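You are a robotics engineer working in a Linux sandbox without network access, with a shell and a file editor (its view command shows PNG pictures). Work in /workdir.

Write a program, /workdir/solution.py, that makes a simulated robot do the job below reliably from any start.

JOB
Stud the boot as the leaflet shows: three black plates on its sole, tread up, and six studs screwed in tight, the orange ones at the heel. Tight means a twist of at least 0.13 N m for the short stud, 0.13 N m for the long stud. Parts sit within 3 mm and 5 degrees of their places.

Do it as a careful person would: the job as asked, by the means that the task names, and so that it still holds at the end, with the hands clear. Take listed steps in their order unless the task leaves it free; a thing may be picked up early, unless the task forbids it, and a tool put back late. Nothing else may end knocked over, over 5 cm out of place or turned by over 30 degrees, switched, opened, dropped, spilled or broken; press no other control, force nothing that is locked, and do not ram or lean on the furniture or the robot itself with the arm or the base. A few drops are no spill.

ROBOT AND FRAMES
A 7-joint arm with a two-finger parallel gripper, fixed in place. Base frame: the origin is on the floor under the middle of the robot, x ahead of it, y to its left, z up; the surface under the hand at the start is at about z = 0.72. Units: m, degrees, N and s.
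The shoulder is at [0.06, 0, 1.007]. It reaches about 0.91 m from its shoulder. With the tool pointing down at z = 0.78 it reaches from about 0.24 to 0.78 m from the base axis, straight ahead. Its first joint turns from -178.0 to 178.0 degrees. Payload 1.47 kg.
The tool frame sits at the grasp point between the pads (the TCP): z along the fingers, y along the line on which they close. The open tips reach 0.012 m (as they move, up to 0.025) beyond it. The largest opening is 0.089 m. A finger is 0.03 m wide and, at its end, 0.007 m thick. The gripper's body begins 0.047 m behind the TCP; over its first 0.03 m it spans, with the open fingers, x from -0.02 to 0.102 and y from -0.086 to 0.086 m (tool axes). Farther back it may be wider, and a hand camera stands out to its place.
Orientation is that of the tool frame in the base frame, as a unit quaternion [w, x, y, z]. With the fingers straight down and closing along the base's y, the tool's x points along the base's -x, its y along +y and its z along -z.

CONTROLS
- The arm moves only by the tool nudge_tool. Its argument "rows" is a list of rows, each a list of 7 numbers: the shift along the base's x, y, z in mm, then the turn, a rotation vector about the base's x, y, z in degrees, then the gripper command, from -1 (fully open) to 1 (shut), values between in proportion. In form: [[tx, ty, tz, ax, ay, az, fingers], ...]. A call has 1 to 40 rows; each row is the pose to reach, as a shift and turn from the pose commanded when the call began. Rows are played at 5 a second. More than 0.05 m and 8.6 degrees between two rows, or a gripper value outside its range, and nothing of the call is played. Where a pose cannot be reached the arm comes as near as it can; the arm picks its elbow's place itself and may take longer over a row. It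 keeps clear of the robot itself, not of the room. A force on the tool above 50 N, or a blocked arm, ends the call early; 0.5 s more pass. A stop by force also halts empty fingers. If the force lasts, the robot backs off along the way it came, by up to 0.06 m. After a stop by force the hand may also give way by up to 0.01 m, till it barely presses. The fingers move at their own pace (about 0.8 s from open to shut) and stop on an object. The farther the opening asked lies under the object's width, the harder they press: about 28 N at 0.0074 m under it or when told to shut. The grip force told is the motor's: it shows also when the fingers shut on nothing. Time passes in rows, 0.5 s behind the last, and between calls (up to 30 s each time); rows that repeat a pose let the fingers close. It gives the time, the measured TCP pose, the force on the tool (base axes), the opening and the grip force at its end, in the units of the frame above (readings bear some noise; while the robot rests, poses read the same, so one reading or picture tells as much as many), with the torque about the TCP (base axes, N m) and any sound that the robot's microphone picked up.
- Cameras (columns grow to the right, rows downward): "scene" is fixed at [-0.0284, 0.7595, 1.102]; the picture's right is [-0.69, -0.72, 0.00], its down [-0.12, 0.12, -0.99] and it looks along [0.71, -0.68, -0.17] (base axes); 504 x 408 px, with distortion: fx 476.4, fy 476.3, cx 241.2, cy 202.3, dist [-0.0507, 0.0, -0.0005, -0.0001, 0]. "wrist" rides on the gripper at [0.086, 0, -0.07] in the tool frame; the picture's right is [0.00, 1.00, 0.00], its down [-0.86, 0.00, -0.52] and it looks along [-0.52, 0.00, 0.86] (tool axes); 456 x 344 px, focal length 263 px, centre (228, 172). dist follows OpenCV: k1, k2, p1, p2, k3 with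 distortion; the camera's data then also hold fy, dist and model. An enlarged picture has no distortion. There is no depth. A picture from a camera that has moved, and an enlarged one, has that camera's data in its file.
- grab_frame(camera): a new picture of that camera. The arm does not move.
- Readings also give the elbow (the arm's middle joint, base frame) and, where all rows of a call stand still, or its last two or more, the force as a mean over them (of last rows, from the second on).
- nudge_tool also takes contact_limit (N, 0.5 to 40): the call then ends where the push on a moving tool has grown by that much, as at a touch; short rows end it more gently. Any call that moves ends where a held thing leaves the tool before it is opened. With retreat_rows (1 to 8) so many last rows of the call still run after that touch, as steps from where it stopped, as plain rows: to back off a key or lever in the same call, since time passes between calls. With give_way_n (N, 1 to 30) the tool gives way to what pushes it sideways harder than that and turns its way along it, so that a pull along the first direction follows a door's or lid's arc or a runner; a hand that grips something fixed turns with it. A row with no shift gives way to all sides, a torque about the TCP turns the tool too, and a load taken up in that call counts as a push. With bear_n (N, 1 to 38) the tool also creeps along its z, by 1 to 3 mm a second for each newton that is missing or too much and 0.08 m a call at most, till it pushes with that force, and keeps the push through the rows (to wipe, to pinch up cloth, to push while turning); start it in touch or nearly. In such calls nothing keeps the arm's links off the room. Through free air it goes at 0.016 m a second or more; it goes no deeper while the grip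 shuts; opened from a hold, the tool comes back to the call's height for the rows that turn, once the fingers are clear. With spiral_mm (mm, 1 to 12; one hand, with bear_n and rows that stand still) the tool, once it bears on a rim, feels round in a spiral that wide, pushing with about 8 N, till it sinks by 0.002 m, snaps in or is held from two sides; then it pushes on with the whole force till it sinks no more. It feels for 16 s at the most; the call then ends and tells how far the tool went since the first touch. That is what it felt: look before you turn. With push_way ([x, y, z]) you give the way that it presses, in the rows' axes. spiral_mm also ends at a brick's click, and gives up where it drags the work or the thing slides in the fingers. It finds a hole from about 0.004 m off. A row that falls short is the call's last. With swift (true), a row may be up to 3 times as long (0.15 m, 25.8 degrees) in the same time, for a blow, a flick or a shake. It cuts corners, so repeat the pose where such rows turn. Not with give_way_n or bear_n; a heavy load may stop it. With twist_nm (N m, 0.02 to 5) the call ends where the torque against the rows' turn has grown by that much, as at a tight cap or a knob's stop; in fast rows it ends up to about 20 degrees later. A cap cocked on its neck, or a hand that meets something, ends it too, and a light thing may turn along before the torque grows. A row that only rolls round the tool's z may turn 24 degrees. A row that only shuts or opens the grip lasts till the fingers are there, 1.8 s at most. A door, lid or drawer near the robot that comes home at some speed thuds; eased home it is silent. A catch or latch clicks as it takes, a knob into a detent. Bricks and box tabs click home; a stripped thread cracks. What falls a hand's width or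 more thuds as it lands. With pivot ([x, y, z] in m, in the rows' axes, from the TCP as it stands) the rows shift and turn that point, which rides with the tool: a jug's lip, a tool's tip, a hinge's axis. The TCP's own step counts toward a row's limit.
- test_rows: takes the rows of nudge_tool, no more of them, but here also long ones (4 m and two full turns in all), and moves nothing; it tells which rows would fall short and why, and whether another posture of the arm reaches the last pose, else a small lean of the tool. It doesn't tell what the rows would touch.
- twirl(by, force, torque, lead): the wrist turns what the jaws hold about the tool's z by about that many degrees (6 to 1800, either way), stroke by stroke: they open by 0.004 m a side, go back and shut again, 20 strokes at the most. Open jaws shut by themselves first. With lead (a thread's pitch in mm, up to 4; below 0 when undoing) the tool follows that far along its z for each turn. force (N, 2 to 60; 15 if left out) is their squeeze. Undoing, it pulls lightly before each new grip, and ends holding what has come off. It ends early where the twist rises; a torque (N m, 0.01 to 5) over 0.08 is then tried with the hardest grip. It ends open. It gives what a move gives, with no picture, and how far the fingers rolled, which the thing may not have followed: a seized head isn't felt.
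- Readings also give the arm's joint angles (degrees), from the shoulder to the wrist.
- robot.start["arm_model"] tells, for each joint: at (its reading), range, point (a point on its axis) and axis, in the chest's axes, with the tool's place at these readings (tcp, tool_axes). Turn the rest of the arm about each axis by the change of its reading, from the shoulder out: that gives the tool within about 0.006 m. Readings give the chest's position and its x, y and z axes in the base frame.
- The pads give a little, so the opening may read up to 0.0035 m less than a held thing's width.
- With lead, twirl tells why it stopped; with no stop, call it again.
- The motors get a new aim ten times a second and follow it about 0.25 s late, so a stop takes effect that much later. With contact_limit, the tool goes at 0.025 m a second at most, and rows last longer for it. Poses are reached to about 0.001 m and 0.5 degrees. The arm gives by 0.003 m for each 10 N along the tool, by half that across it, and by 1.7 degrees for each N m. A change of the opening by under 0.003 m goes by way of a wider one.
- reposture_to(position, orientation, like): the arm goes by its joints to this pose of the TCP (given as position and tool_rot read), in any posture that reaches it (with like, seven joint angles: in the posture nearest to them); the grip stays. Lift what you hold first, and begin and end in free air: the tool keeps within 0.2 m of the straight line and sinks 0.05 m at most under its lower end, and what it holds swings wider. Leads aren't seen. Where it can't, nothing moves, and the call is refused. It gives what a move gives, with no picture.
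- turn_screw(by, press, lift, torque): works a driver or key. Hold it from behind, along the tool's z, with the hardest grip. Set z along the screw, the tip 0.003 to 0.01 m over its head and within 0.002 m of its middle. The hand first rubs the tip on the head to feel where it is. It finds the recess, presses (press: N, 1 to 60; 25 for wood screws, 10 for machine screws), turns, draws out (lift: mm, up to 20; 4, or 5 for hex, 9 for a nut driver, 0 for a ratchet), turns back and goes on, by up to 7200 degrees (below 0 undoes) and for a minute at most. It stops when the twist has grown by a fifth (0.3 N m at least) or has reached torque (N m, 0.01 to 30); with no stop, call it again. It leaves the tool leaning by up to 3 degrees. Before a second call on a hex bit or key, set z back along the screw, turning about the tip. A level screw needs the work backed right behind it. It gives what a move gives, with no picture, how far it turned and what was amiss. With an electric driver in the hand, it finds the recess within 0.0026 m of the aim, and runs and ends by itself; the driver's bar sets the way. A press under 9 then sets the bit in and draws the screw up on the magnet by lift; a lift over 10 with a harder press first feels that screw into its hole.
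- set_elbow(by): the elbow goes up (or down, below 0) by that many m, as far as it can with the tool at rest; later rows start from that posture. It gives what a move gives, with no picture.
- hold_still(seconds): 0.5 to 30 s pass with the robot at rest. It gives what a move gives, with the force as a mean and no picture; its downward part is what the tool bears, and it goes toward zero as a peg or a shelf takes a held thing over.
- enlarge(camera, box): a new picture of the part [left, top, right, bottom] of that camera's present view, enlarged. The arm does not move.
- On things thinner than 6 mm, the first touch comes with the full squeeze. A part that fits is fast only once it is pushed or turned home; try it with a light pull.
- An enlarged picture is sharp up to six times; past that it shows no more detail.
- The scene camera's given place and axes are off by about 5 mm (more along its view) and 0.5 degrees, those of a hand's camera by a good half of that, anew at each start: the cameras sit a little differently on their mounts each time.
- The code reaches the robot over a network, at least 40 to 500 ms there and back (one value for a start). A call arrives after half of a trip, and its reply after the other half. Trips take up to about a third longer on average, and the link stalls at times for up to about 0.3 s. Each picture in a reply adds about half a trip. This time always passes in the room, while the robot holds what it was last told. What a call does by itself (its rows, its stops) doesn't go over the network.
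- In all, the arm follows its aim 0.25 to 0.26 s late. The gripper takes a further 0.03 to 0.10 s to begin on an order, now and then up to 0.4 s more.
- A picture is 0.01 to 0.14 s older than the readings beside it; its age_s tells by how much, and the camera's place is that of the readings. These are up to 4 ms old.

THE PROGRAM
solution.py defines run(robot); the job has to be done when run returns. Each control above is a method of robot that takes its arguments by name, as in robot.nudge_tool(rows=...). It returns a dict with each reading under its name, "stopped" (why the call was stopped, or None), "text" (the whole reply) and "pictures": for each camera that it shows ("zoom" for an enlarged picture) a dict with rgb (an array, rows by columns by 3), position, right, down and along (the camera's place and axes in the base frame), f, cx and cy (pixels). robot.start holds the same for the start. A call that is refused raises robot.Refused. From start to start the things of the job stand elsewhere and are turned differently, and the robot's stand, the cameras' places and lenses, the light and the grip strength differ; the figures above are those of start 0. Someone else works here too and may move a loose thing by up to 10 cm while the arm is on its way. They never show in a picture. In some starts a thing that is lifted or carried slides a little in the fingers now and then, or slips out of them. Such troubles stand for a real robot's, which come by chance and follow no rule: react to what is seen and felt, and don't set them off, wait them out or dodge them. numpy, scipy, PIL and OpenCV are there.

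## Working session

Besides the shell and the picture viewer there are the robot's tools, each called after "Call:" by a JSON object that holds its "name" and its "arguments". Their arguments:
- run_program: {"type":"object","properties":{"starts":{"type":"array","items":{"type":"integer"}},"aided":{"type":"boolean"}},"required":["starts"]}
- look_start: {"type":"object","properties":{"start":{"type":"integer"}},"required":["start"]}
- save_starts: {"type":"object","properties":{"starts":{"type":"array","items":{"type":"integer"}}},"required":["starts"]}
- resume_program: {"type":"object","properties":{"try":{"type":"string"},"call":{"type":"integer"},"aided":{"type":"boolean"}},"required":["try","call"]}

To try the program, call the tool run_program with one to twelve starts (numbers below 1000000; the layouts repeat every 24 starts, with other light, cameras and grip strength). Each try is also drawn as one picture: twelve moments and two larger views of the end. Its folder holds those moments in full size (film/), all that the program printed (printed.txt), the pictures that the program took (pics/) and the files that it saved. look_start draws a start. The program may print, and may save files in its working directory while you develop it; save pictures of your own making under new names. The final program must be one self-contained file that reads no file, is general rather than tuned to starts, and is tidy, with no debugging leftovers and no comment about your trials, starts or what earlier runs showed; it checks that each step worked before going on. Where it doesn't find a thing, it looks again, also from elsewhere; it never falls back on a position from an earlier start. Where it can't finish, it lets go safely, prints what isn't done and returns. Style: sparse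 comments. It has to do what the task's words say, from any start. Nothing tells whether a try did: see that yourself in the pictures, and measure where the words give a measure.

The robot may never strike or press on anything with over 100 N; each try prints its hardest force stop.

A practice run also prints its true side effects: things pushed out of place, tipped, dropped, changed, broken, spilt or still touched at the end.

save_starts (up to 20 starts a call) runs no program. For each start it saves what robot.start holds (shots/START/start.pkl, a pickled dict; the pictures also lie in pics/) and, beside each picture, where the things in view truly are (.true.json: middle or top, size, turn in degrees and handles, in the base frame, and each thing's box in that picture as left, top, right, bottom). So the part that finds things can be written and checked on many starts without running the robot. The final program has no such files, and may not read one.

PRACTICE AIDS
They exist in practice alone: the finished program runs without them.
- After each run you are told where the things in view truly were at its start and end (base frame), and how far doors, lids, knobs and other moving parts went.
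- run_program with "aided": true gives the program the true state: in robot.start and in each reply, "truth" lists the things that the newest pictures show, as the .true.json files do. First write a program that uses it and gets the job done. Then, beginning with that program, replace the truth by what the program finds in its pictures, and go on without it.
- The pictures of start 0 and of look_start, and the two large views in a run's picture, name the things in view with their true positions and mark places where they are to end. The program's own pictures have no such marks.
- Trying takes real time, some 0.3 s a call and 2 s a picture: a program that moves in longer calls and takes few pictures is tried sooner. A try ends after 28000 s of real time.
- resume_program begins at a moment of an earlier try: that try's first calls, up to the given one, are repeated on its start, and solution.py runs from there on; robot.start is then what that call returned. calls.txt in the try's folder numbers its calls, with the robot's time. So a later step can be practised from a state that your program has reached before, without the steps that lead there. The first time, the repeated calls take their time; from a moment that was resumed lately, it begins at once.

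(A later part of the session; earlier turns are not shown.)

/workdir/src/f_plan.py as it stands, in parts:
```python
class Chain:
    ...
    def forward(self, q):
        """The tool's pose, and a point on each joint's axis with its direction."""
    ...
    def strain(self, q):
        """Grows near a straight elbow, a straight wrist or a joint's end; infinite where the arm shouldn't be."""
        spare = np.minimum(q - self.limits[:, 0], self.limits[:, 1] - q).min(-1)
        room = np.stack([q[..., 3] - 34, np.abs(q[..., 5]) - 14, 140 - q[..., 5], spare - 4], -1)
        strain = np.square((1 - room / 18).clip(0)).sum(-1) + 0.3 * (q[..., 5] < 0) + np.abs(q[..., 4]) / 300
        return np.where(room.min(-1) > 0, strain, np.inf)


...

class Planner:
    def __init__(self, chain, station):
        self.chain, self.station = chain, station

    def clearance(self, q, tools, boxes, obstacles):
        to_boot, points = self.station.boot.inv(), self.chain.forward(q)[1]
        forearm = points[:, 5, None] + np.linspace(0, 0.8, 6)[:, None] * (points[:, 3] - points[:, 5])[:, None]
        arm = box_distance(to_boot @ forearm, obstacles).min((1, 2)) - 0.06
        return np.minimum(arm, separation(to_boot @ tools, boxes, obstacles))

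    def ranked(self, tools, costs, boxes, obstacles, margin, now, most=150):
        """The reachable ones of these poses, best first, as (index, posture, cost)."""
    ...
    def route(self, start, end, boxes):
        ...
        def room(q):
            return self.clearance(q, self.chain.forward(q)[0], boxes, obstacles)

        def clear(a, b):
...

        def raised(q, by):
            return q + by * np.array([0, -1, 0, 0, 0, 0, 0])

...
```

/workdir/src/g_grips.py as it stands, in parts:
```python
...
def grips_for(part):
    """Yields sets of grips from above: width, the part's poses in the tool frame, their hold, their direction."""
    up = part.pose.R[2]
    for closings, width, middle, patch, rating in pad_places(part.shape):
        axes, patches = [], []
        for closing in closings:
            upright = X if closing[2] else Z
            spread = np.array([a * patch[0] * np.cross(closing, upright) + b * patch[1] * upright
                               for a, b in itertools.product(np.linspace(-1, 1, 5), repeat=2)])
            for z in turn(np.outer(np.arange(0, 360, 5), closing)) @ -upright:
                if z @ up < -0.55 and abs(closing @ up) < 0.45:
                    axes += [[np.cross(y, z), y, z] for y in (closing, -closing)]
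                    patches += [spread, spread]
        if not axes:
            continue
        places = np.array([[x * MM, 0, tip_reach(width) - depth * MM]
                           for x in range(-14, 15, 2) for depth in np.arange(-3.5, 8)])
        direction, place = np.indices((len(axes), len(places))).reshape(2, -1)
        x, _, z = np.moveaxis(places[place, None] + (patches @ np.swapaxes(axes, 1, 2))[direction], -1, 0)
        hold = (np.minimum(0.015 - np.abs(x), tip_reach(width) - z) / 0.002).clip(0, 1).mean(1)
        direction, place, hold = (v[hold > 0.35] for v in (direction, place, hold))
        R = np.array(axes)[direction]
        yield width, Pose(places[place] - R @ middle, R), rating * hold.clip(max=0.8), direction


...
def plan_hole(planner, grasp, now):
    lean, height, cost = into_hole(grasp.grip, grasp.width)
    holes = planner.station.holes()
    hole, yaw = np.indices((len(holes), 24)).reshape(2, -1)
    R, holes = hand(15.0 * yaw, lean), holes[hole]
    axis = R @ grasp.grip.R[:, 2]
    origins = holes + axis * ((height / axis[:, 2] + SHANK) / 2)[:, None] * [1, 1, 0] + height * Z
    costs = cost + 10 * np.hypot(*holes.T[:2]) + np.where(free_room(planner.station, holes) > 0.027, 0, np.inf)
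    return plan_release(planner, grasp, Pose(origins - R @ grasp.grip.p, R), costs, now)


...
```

```bash
cd /workdir && python3 - <<'E'
s=open('/workdir/src/g_grips.py').read()
s=s.replace("""clip(0, 1).mean(1)
        direction, place, hold""","""clip(0, 1).mean(1)
        hold = np.sqrt(hold) if isinstance(part.shape, Slab) else hold
        direction, place, hold""")
s=s.replace("""    holes = planner.station.holes()
""","""    if np.isinf(cost):
        return None
    holes = planner.station.holes()
""")
open('/workdir/src/g_grips.py','w').write(s)
s=open('/workdir/src/f_plan.py').read()
s=s.replace("140 - q[..., 5], spare - 4]","140 - q[..., 5], 152 - q[..., 3], spare - 4]")
a=s.index("        def raised(q, by):")
s=s[:a]+'''        def exits(q):
            near = q + np.array([[swing, -rise, 0, -fold, 0, 0, 0] for swing, rise, fold in self.EXITS])
            return [stop for stop, gap in zip(near, room(near)) if gap > 0.025 and clear(q, stop)]

        def length(legs):
            return np.linalg.norm(np.diff(self.chain.forward(np.array(legs))[0].p, axis=0), axis=1).sum() + 0.1 * len(legs)

        if clear(start, end):
            return [end]
        out, back = exits(start), exits(end)
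        middles = [(start + end) / 2 - [0, rise, 0, 0, 0, 0, 0] for rise in (10, 20, 35, 50)]
        options = [[stop] for stop in out + back + middles] + [[a, b] for a in out for b in back]
        options += [[a, middle, b] for a in out[:3] for middle in middles[1:] for b in back[:3]]
        for legs in sorted(([start, *stops, end] for stops in options), key=length):
            if all(map(clear, legs, legs[1:])):
                return legs[1:]
        return None
'''
s=s.replace('''class Planner:
''','''class Planner:
    EXITS = ((0, 8, 0), (-6, 6, 0), (6, 6, 0), (0, 14, -14), (0, 18, 0), (-10, 18, -8), (10, 18, -8), (0, 32, -14))

''')
open('/workdir/src/f_plan.py','w').write(s)
E
(python3 dev/t6.py 0 1 2 3 4 5 6 7 8 9 10 11 > /tmp/p1.txt 2>&1 &  python3 dev/t6.py 12 13 14 15 16 17 18 19 20 21 22 23 > /tmp/p2.txt 2>&1; wait); cat /tmp/p1.txt /tmp/p2.txt > /tmp/p.txt; grep -c socket /tmp/p.txt;  grep -v -E 'socket \(.*\) [123] |plate.*lean  0' /tmp/p.txt | cut -c1-200
```

```text
68
start 0 [ 0.655 -0.03   0.72 ]
  short stud t 90 [  17 -309   19] c 7.9 w20 play4 lean  0 slant  90 [-30  60   0  51   0  69  70] 1 hole (74, array([ -45,   51,    0,   91,   92,   68, -140])) 2 0.6s 0.4s
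  short stud t 90 [  63 -308   19] c12.0 w20 play4 lean 15 slant -75 [-24  62   0  50 -15  61  62] 1 ground (15, array([-39,  30,   0, 104, -11,  58, 148])) 2 0.7s 0.6s
  long stud  t103 [  62 -165   20] c12.1 w20 play4 lean 18 slant  85 [-23  69   0  36  17  82  66] 2 ground (18, array([-35,  27,   0, 110,  -2,  61,  -3])) 2 0.7s 0.6s
start 1 [0.605 0.12  0.72 ]
  ball plate t  0 [ 85 238  25] c 0.8 w38 play4 lean  5 slant   5 [ 28  65   0  42   5  71 -63] 2 seat (5, array([ 11,  12,   0, 104,  -1,  59,  11])) 2 1.0s 0.4s
  short stud t 90 [   1 -173   19] c13.1 w22 play4 lean 25 slant-180 [-13  28  -1 108  34  51  64] 2 ground (0, array([ 39,  11,   0, 136,   0,  33, -81])) 4 0.5s 1.5s
  short stud t 90 [  11 -354    8] c 7.6 w20 play4 lean 10 slant  80 [-27  40   0  88  12  56  63] 1 hole (74, array([ -33,   65,    0,   64,   56,  104, -138])) 2 0.6s 0.4s
  short stud t  0 [ 108 -229   22] c 9.0 w20 play2 lean  0 slant  -0 [-10  50   0  68   0  62   8] 1 hole (0, array([-12,  21,   0, 118,   0,  41,   3])) 1 1.3s 0.5s
  long stud  t  0 [ 112 -195   25] c 5.4 w17 play4 lean  0 slant   0 [ -6  49   0  71   0  61 -40] 1 hole (0, array([-12,  21,   0, 119,   0,  41,   3])) 2 1.6s 0.5s
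start 2 [0.655 0.12  0.72 ]
  ball plate t  0 [ 85 238  25] c 3.2 w82 play4 lean 20 slant  20 [ 31  65   1  47 -14  51  38] 2 seat (20, array([ 17,  32,   0,  76, -19,  79, 112])) 3 1.0s 0.6s
  long stud  t103 [-194 -239    9] c11.6 w20 play4 lean  7 slant-110 [-16  12   0 131  -2  44 -10] 1 ground (7, array([-30,  11,  -1, 136,  13,  34,  78])) 1 1.3s 0.5s
  long stud  t  0 [  86 -176   25] c 5.5 w17 play4 lean  5 slant  -5 [-7 58  0 55  5 69 70] 1 hole (5, array([-11,  29,   0, 104,   2,  51,  17])) 2 2.0s 0.6s
start 3 [0.605 0.22  0.72 ]
  heel plate t  0 [  5 245  25] c 0.5 w46 play4 lean  5 slant   5 [ 39  61   0  49   4  67 -56] 2 seat (5, array([32, 29,  0, 80, -3, 67, 33])) 2 0.9s 0.4s
  ball plate t  0 [ 85 238  25] c 3.5 w82 play4 lean 25 slant  25 [ 40  68   1  44 -22  51  52] 2 seat (25, array([ 29,  33,   0,  74, -22,  86, 123])) 2 1.1s 0.7s
  short stud t  0 [  35 -174   22] c 6.5 w17 play4 lean 20 slant -20 [-1 33 -1 98 26 53 69] 2 hole (20, array([  0,  31,   0, 100,   0,  69,   0])) 2 1.9s 0.6s
start 4 [0.605 0.02  0.72 ]
  short stud t 90 [ -36 -174   19] c12.9 w22 play4 lean 20 slant 180 [-23  27  -1 108  25  54  58] 2 ground (0, array([-41,  13,   0, 133,   0,  34,  79])) 1 0.6s 0.6s
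  short stud t  0 [  23 -179   22] c 6.5 w17 play4 lean 20 slant -20 [-21  37  -1  90  22  61  60] 2 hole (20, array([-22,  39,   0,  86,   3,  75,   7])) 2 1.6s 0.6s
  long stud  t103 [ 167 -243    9] c14.5 w28 play4 lean 20 slant 180 [-22  63  -1  51  20  56 -22] 1 ground (0, array([-40,  13,   0, 133,   0,  34, -85])) 2 0.7s 0.7s
start 5 [ 0.605 -0.03   0.72 ]
  short stud t  0 [ 174 -229   11] c 6.3 w17 play4 lean 15 slant  15 [-21  65   0  48   7  54 -26] 1 hole (15, array([-34,  28,  -1, 107,  22,  40, -81])) 1 2.2s 0.3s
start 6 [0.605 0.02  0.72 ]
  short stud t 90 [ -86 -199   19] c 9.8 w20 play4 lean  5 slant  85 [-22  13   0 131   2  31 168] 2 hole (74, array([ -42,   65,    0,   65,   60,  100, -136])) 2 0.4s 0.4s
  short stud t  0 [ -11 -180   22] c 7.9 w20 play4 lean 20 slant -20 [-22  34   0  94  19  64  46] 2 hole (20, array([-22,  38,   0,  87,   3,  74,   7])) 2 1.2s 0.4s
  short stud t 90 [ -23 -357    8] c12.4 w22 play4 lean  0 slant 180 [-33  42   0  86   0  53  36] 1 ground (0, array([-43,  14,   0, 132,   0,  34,  77])) 2 0.6s 0.5s
  short stud t  0 [ 103 -283   22] c 6.6 w20 play4 lean  5 slant   5 [-22  55   0  61   2  60 -20] 1 hole (5, array([-22,  23,   0, 116,   1,  36,  -8])) 1 1.3s 0.4s
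  long stud  t103 [ 164 -234    9] c11.8 w20 play4 lean 13 slant -90 [-17  59   0  58   3  50 -13] 1 ground (13, array([-40,  18,   0, 124, -11,  48, 149])) 2 0.7s 0.7s
start 7 [ 0.605 -0.03   0.72 ]
  short stud t 90 [  62 -310   19] c 7.9 w20 play4 lean  0 slant  90 [-30  59   0  52   0  69  50] 1 GROUND! (0, array([-46,  20,   0, 123,   0,  37,  -1])) 2 0.7s 0.6s
  long stud  t  0 [ 113 -191   25] c 5.4 w17 play4 lean  0 slant   0 [-18  57   0  55   0  67 -70] 2 hole (0, array([-27,  29,   0, 106,   0,  45, -27])) 2 2.1s 0.7s
start 8 [0.605 0.12  0.72 ]
  ball plate t  0 [ 85 238  25] c 0.8 w38 play4 lean  5 slant   5 [ 28  65   0  42   5  71 -63] 2 seat (5, array([ 11,  12,   0, 104,  -1,  59,  12])) 2 1.1s 0.6s
  short stud t  0 [   3 -169   22] c 6.8 w17 play4 lean 25 slant -25 [-14  39  -1  88  21  70  42] 2 hole (25, array([-12,  37,   0,  89,   1,  78,   2])) 2 1.8s 0.7s
  short stud t 45 [  -3 -349   10] c14.2 w17 play4 lean 21 slant -40 [-24  28  -3 112  34  29  13] 1 ground (50, array([-12,  31,   0, 112, -31,  81, 156])) 2 0.8s 0.7s
  short stud t111 [  50 -373    9] c11.7 w20 play4 lean  6 slant-105 [-23  40   0  89   0  45   2] 1 ground (15, array([-36,   8,  -1, 139,  22,  40,  50])) 2 0.7s 0.6s
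start 9 [0.605 0.22  0.72 ]
  heel plate t  0 [  5 245  25] c 0.5 w46 play4 lean  5 slant   5 [ 39  61   0  49   4  67 -56] 2 seat (5, array([32, 29,  0, 80, -3, 67, 33])) 2 1.0s 0.6s
  ball plate t  0 [ 85 238  25] c 3.5 w82 play4 lean 25 slant  25 [ 40  68   1  44 -22  51  52] 2 seat (25, array([ 29,  33,   0,  74, -22,  86, 123])) 2 1.1s 0.6s
  short stud t 90 [ -37 -172   19] c12.6 w20 play4 lean 25 slant-115 [  1  18  -2 125  43  37  74] 2 ground (25, array([ 25,   9,  -1, 139,  40,  41,  51])) 3 0.6s 0.9s
  short stud t  0 [   6 -162   22] c 7.1 w17 play4 lean 30 slant -30 [-4 43 -1 82 24 76 41] 2 hole (30, array([ 0, 40,  0, 86,  0, 84,  0])) 2 1.7s 0.9s
  short stud t  0 [  75 -305   22] c 6.6 w20 play4 lean  0 slant  -0 [-9 40  0 86  0 54 83] 1 hole (0, array([  0,  19,   0, 121,   0,  40,  60])) 1 1.9s 0.4s
start 10 [0.605 0.22  0.72 ]
  heel plate t  0 [  5 245  25] c 0.5 w46 play4 lean  5 slant   5 [ 39  61   0  49   4  67 -56] 2 seat (5, array([32, 29,  0, 80, -3, 67, 33])) 2 1.1s 0.6s
  ball plate t  0 [ 85 238  25] c 3.5 w82 play4 lean 25 slant  25 [ 40  68   1  44 -22  51  52] 2 seat (25, array([ 29,  33,   0,  74, -22,  86, 123])) 2 1.1s 0.7s
  short stud t  0 [-156 -156   11] c 7.0 w20 play4 lean  5 slant  -5 [  8   3  -1 145   0  38  -3] 2 hole (5, array([  1,  19,   0, 119,   0,  47,   1])) 2 2.1s 0.7s
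  short stud t 90 [  -3 -172   19] c12.4 w20 play4 lean 25 slant-115 [ -3  30  -1 105  31  56  58] 2 ground (25, array([ 48,  14,   2, 135, -46,  36, -62])) 4 0.9s 1.7s
  short stud t 90 [ -13 -308   19] c 7.7 w20 play4 lean 10 slant  80 [-14  25  -1 111  15  46  75] 1 hole (74, array([ -21,   68,    0,   57,   43,  117, -145])) 2 0.7s 0.4s
  long stud  t  0 [  75 -175   25] c 5.9 w17 play4 lean 10 slant -10 [ 1 39  0 87 13 55 78] 1 hole (10, array([ -1,  20,   0, 117,  12,  48,  50])) 2 1.8s 0.5s
start 11 [ 0.655 -0.03   0.72 ]
  short stud t 90 [ -87 -213   19] c 8.0 w20 play4 lean  5 slant  85 [-26  24   0 113   4  38 151] 2 hole (74, array([ -47,   47,    0,   98,   79,   78, -144])) 2 0.8s 0.5s
  short stud t  0 [ -27 -172   22] c 6.5 w17 play4 lean 20 slant -20 [-26  41   0  84  21  64  58] 2 hole (20, array([-25,  53,   0,  62,   2,  85,   5])) 2 1.7s 0.6s
  short stud t  0 [  47 -356   11] c 6.9 w17 play4 lean 25 slant  25 [-25  64   1  51 -28  59  80] 1 hole (25, array([-22,  54,   0,  61, -20,  81, 134])) 2 1.9s 0.6s
  long stud  t  0 [-100 -356   14] c 5.4 w17 play4 lean  0 slant   0 [-38  43   0  83   0  54  33] 1 hole (0, array([-24,  36,   0,  94,   0,  50,  36])) 1 2.1s 0.3s
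  long stud  t  0 [  61 -180   25] c 7.7 w17 play4 lean 15 slant -15 [-23  61   0  49  16  72  77] 2 hole (15, array([-27,  41,   0,  84,  12,  66,  42])) 2 1.6s 0.7s
start 12 [0.605 0.12  0.72 ]
  ball plate t  0 [ 85 238  25] c 0.8 w38 play4 lean  5 slant   5 [ 28  64   0  42   5  71 -63] 2 seat (5, array([ 11,  12,   0, 104,  -1,  59,  12])) 2 1.0s 0.6s
  short stud t  0 [  10 -170   22] c 6.8 w17 play4 lean 25 slant -25 [-13  42  -1  83  20  74  40] 2 hole (25, array([-12,  37,   0,  90,   1,  78,   2])) 2 1.9s 0.7s
  short stud t 90 [ -44 -309   19] c12.5 w22 play4 lean  0 slant-180 [-22  25   0 111   0  44  61] 1 ground (0, array([-29,   6,   0, 144,   0,  30, -59])) 2 0.7s 0.6s
  long stud  t103 [  54 -167   20] c17.2 w28 play2 lean 28 slant-180 [-13  33  -2 101  39  50  41] 2 ground (0, array([ 38,  11,   0, 136,   0,  33, -82])) 3 0.6s 1.7s
start 13 [0.605 0.02  0.72 ]
  short stud t 90 [ -87 -232   19] c11.4 w20 play4 lean  0 slant  90 [-25  18   0 122   0  40 -23] 2 ground (0, array([-42,  12,   0, 135,   0,  33, -12])) 1 0.7s 0.6s
  short stud t  0 [ 131 -352   11] c 6.8 w17 play4 lean 20 slant  20 [-22  65   0  47 -20  59  68] 1 hole (20, array([-23,  38,   0,  87, -13,  71, 149])) 1 1.9s 0.4s
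  long stud  t103 [  -9 -405    9] c 8.3 w20 play4 lean 13 slant  90 [ -33   40    1   91  -15   41 -123] 1 hole (74, array([ -44,   69,    0,   56,   49,  113, -140])) 2 1.0s 0.5s
  long stud  t103 [ 199 -177    9] c 8.3 w20 play4 lean 13 slant  90 [-13  61   0  54   7  53 153] 1 hole (74, array([ -44,   69,    0,   56,   49,  113, -140])) 2 0.8s 0.4s
start 14 [0.605 0.22  0.72 ]
  heel plate t  0 [  5 246  25] c 0.5 w46 play4 lean  5 slant   5 [ 39  61   0  48   4  67 -56] 2 seat (5, array([32, 29,  0, 80, -3, 67, 33])) 2 1.0s 0.6s
  short stud t  0 [ -83 -218   22] c 5.4 w17 play4 lean  0 slant   0 [  0  11   0 131   0  38   4] 1 hole (0, array([  1,  17,   0, 124,   0,  39,   1])) 1 1.7s 0.4s
  short stud t 90 [  42 -173   19] c12.3 w20 play4 lean 20 slant  70 [ -1  33  -2 101  29  47  79] 1 ground (20, array([ 22,  12,   0, 132,   3,  56,   5])) 3 0.8s 1.1s
  short stud t180 [  27 -375   11] c12.7 w17 play4 lean 15 slant 165 [-14  50   0  70  -3  75 -11] 1 ground (55, array([ 12,  19,   1, 136, -52,  69, 157])) 2 2.6s 0.7s
  long stud  t  0 [ -43 -359   14] c 5.4 w17 play4 lean  0 slant  -0 [-16  23   0 116   0  41 -87] 1 hole (0, array([   0,   17,    0,  125,    0,   39, -105])) 2 2.3s 0.7s
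start 15 [ 0.605 -0.03   0.72 ]
  short stud t  0 [ -51 -178   22] c 7.0 w20 play4 lean 15 slant -15 [-28  30  -1 101  13  60  40] 2 hole (15, array([-28,  34,   0,  94,   9,  65,  27])) 1 1.8s 0.6s
  short stud t 45 [  11 -397   10] c 7.3 w20 play4 lean  5 slant  50 [-37  58   0  57  -5  63  61] 1 hole (50, array([ -42,   55,    0,   68,   35,   95, -141])) 2 1.2s 0.5s
  short stud t180 [  45 -375   11] c13.4 w17 play4 lean 15 slant 165 [-29  67   0  42 -16  73 -83] 1 ground (55, array([ -66,   24,   -1,  130,   79,   56, -148])) 2 2.0s 0.5s
start 16 [0.605 0.22  0.72 ]
  heel plate t  0 [  5 245  25] c 0.5 w46 play4 lean  5 slant   5 [ 39  61   0  49   4  67 -56] 2 seat (5, array([32, 29,  0, 80, -3, 67, 33])) 2 0.7s 0.4s
  short stud t  0 [ -86 -225   22] c 5.4 w17 play4 lean  0 slant   0 [  0  11   0 132   0  37  13] 1 hole (0, array([  0,  17,   0, 125,   0,  38,  15])) 1 1.7s 0.4s
  short stud t  0 [  16 -181   22] c 7.3 w20 play4 lean 20 slant -20 [ -1  30  -1 102  26  53  65] 2 hole (20, array([  0,  30,   0, 101,   0,  69,   0])) 2 1.3s 0.8s
  short stud t 90 [  33 -310   19] c 7.7 w20 play4 lean 10 slant  80 [-13  32  -1 101  14  47  86] 1 hole (74, array([ -21,   68,    0,   57,   43,  117, -145])) 2 0.8s 0.4s
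  long stud  t103 [ -56 -316   20] c 8.1 w20 play4 lean 13 slant  90 [-16  23  -1 113  15  52  49] 1 hole (74, array([ -24,   56,    0,   81,   50,  103, -147])) 2 0.9s 0.3s
  long stud  t103 [ 173 -171    9] c11.7 w20 play4 lean  8 slant -95 [  2  62   0  51   8  64 -64] 1 ground (8, array([  32,    9,    0,  138,    7,   40, -153])) 3 0.9s 1.7s
start 17 [0.605 0.02  0.72 ]
  short stud t 90 [ -28 -174   19] c12.2 w20 play4 lean 20 slant-110 [-23  28  -1 106  25  53  60] 2 ground (20, array([-45,  13,  -2, 135,  38,  34,  70])) 1 0.5s 0.4s
  long stud  t  0 [ -35 -304   25] c 6.5 w20 play4 lean  0 slant  -0 [-30  33   0  98   0  49  55] 1 hole (0, array([-22,  25,   0, 112,   0,  43,  53])) 1 1.6s 0.3s
start 18 [0.605 0.22  0.72 ]
  heel plate t  0 [  5 245  25] c 0.5 w46 play4 lean  5 slant   5 [ 39  61   0  49   4  67 -56] 2 seat (5, array([32, 29,  0, 80, -3, 67, 33])) 2 1.0s 0.6s
  ball plate t  0 [ 85 238  25] c 3.5 w82 play4 lean 25 slant  25 [ 40  68   1  44 -22  51  52] 2 seat (25, array([ 29,  33,   0,  74, -22,  86, 123])) 2 1.1s 0.6s
  short stud t 90 [  11 -173   19] c13.0 w22 play4 lean 25 slant-180 [ -3  32  -1 101  30  57  59] 2 ground (0, array([ 40,  13,   0, 133,   0,  33, -80])) 4 0.6s 1.6s
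  long stud  t180 [ -54 -381   14] c11.6 w17 play4 lean 25 slant 155 [-12  40   0  87 -13  75 -24] 1 ground (52, array([ 11,  17,   1, 137, -51,  66, 155])) 2 2.4s 0.6s
  long stud  t  0 [  77 -181   25] c 6.7 w20 play4 lean  5 slant  -5 [ 2 41  0 85  6 55 82] 2 hole (5, array([  0,  18,  -1, 122,   7,  43,  54])) 2 1.7s 0.8s
start 19 [0.605 0.22  0.72 ]
  heel plate t  0 [  5 246  25] c 0.5 w46 play4 lean  5 slant   5 [ 39  62   0  48   4  68 -56] 2 seat (5, array([32, 29,  0, 79, -3, 67, 33])) 2 1.0s 0.6s
  ball plate t  0 [ 85 238  25] c 3.5 w82 play4 lean 25 slant  25 [ 40  68   1  44 -22  51  52] 2 seat (25, array([ 29,  33,   0,  74, -22,  86, 123])) 2 1.0s 0.6s
  short stud t  0 [  12 -176   22] c 6.8 w17 play4 lean 25 slant -25 [-3 33 -1 98 28 60 56] 2 hole (25, array([-7, 35,  0, 92,  3, 77,  6])) 1 1.7s 0.5s
  short stud t 90 [  50 -308   19] c11.5 w20 play4 lean  0 slant -90 [-9 36  0 94  0 51 69] 1 ground (0, array([ 41,  13,   0, 134,   0,  33, 146])) 3 0.8s 2.0s
  long stud  t  0 [ -13 -350   14] c 6.6 w20 play4 lean  0 slant   0 [-15  27   0 109   0  44  74] 1 hole (0, array([ -7,  19,   0, 121,   0,  40,  68])) 1 1.5s 0.4s
start 20 [0.605 0.02  0.72 ]
  short stud t 90 [ -29 -172   19] c12.4 w20 play4 lean 25 slant  65 [-24  32  -1 101  27  61  50] 2 ground (25, array([-24,  16,   0, 127,   3,  62,   4])) 2 0.6s 0.8s
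  long stud  t  0 [ -89 -350   14] c 6.5 w20 play4 lean  0 slant   0 [-37  31   0 103   0  46  51] 1 hole (0, array([-22,  25,   0, 112,   0,  43,  53])) 1 1.4s 0.4s
  long stud  t  0 [  87 -176   25] c 5.4 w17 play4 lean  0 slant   0 [-14  47   0  74   0  59  70] 2 hole (0, array([-21,  24,   0, 113,   0,  43,  98])) 2 1.9s 0.8s
start 21 [0.605 0.02  0.72 ]
  short stud t  0 [-157 -239   11] c 6.5 w17 play4 lean  0 slant   0 [-31  10   0 135   0  34 -43] 1 hole (0, array([-23,  23,   0, 116,   0,  42, -38])) 1 2.0s 0.4s
  short stud t  0 [  18 -301   22] c 7.7 w20 play4 lean  0 slant   0 [-28  42   0  82   0  55  52] 1 hole (0, array([-22,  26,   0, 111,   0,  44,  23])) 1 1.7s 0.4s
start 22 [0.605 0.02  0.72 ]
  short stud t  0 [ -64 -170   22] c 6.2 w17 play4 lean 15 slant -15 [-22  20  -2 120  23  43  72] 2 hole (15, array([-25,  25,  -1, 111,  20,  49,  65])) 1 2.1s 0.5s
  short stud t  0 [   4 -310   22] c 5.4 w17 play4 lean  0 slant   0 [-29  39   0  87   0  54  71] 1 hole (0, array([-22,  24,   0, 113,   0,  43,  53])) 1 2.2s 0.4s
  long stud  t103 [ -61 -317   20] c11.4 w20 play2 lean 13 slant  90 [-32  23  -2 118  16  29 136] 1 hole (74, array([ -46,   56,    0,   81,   56,   98, -144])) 2 1.0s 0.4s
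  long stud  t  0 [ 161 -196   14] c 5.9 w17 play4 lean 10 slant  10 [-14  58   0  59  -1  53   5] 1 hole (10, array([-22,  22,   1, 118, -15,  35,  66])) 2 1.9s 0.6s
start 23 [ 0.605 -0.08   0.72 ]
  short stud t 90 [-160 -229    8] c11.5 w20 play4 lean  0 slant  90 [-40  18   0 124   0  37 -55] 2 ground (0, array([-44,  15,   0, 132,   0,  33, -14])) 1 0.6s 0.4s
  short stud t 90 [  -9 -173   19] c13.0 w22 play4 lean 25 slant 180 [-32  47   0  74  19  77  42] 2 ground (0, array([-49,  24,   0, 116,   0,  40,  86])) 1 0.4s 0.5s
  long stud  t  0 [-100 -356   14] c 6.2 w17 play4 lean  0 slant   0 [-45  42   0  84   0  54  19] 1 hole (0, array([-31,  33,   0,  99,   0,  48,  14])) 1 1.9s 0.4s
  long stud  t  0 [  63 -170   25] c 6.2 w17 play4 lean 15 slant -15 [-28  56   0  58  15  72  62] 2 hole (15, array([-33,  40,   0,  85,   7,  69,  24])) 2 1.9s 0.7s
```

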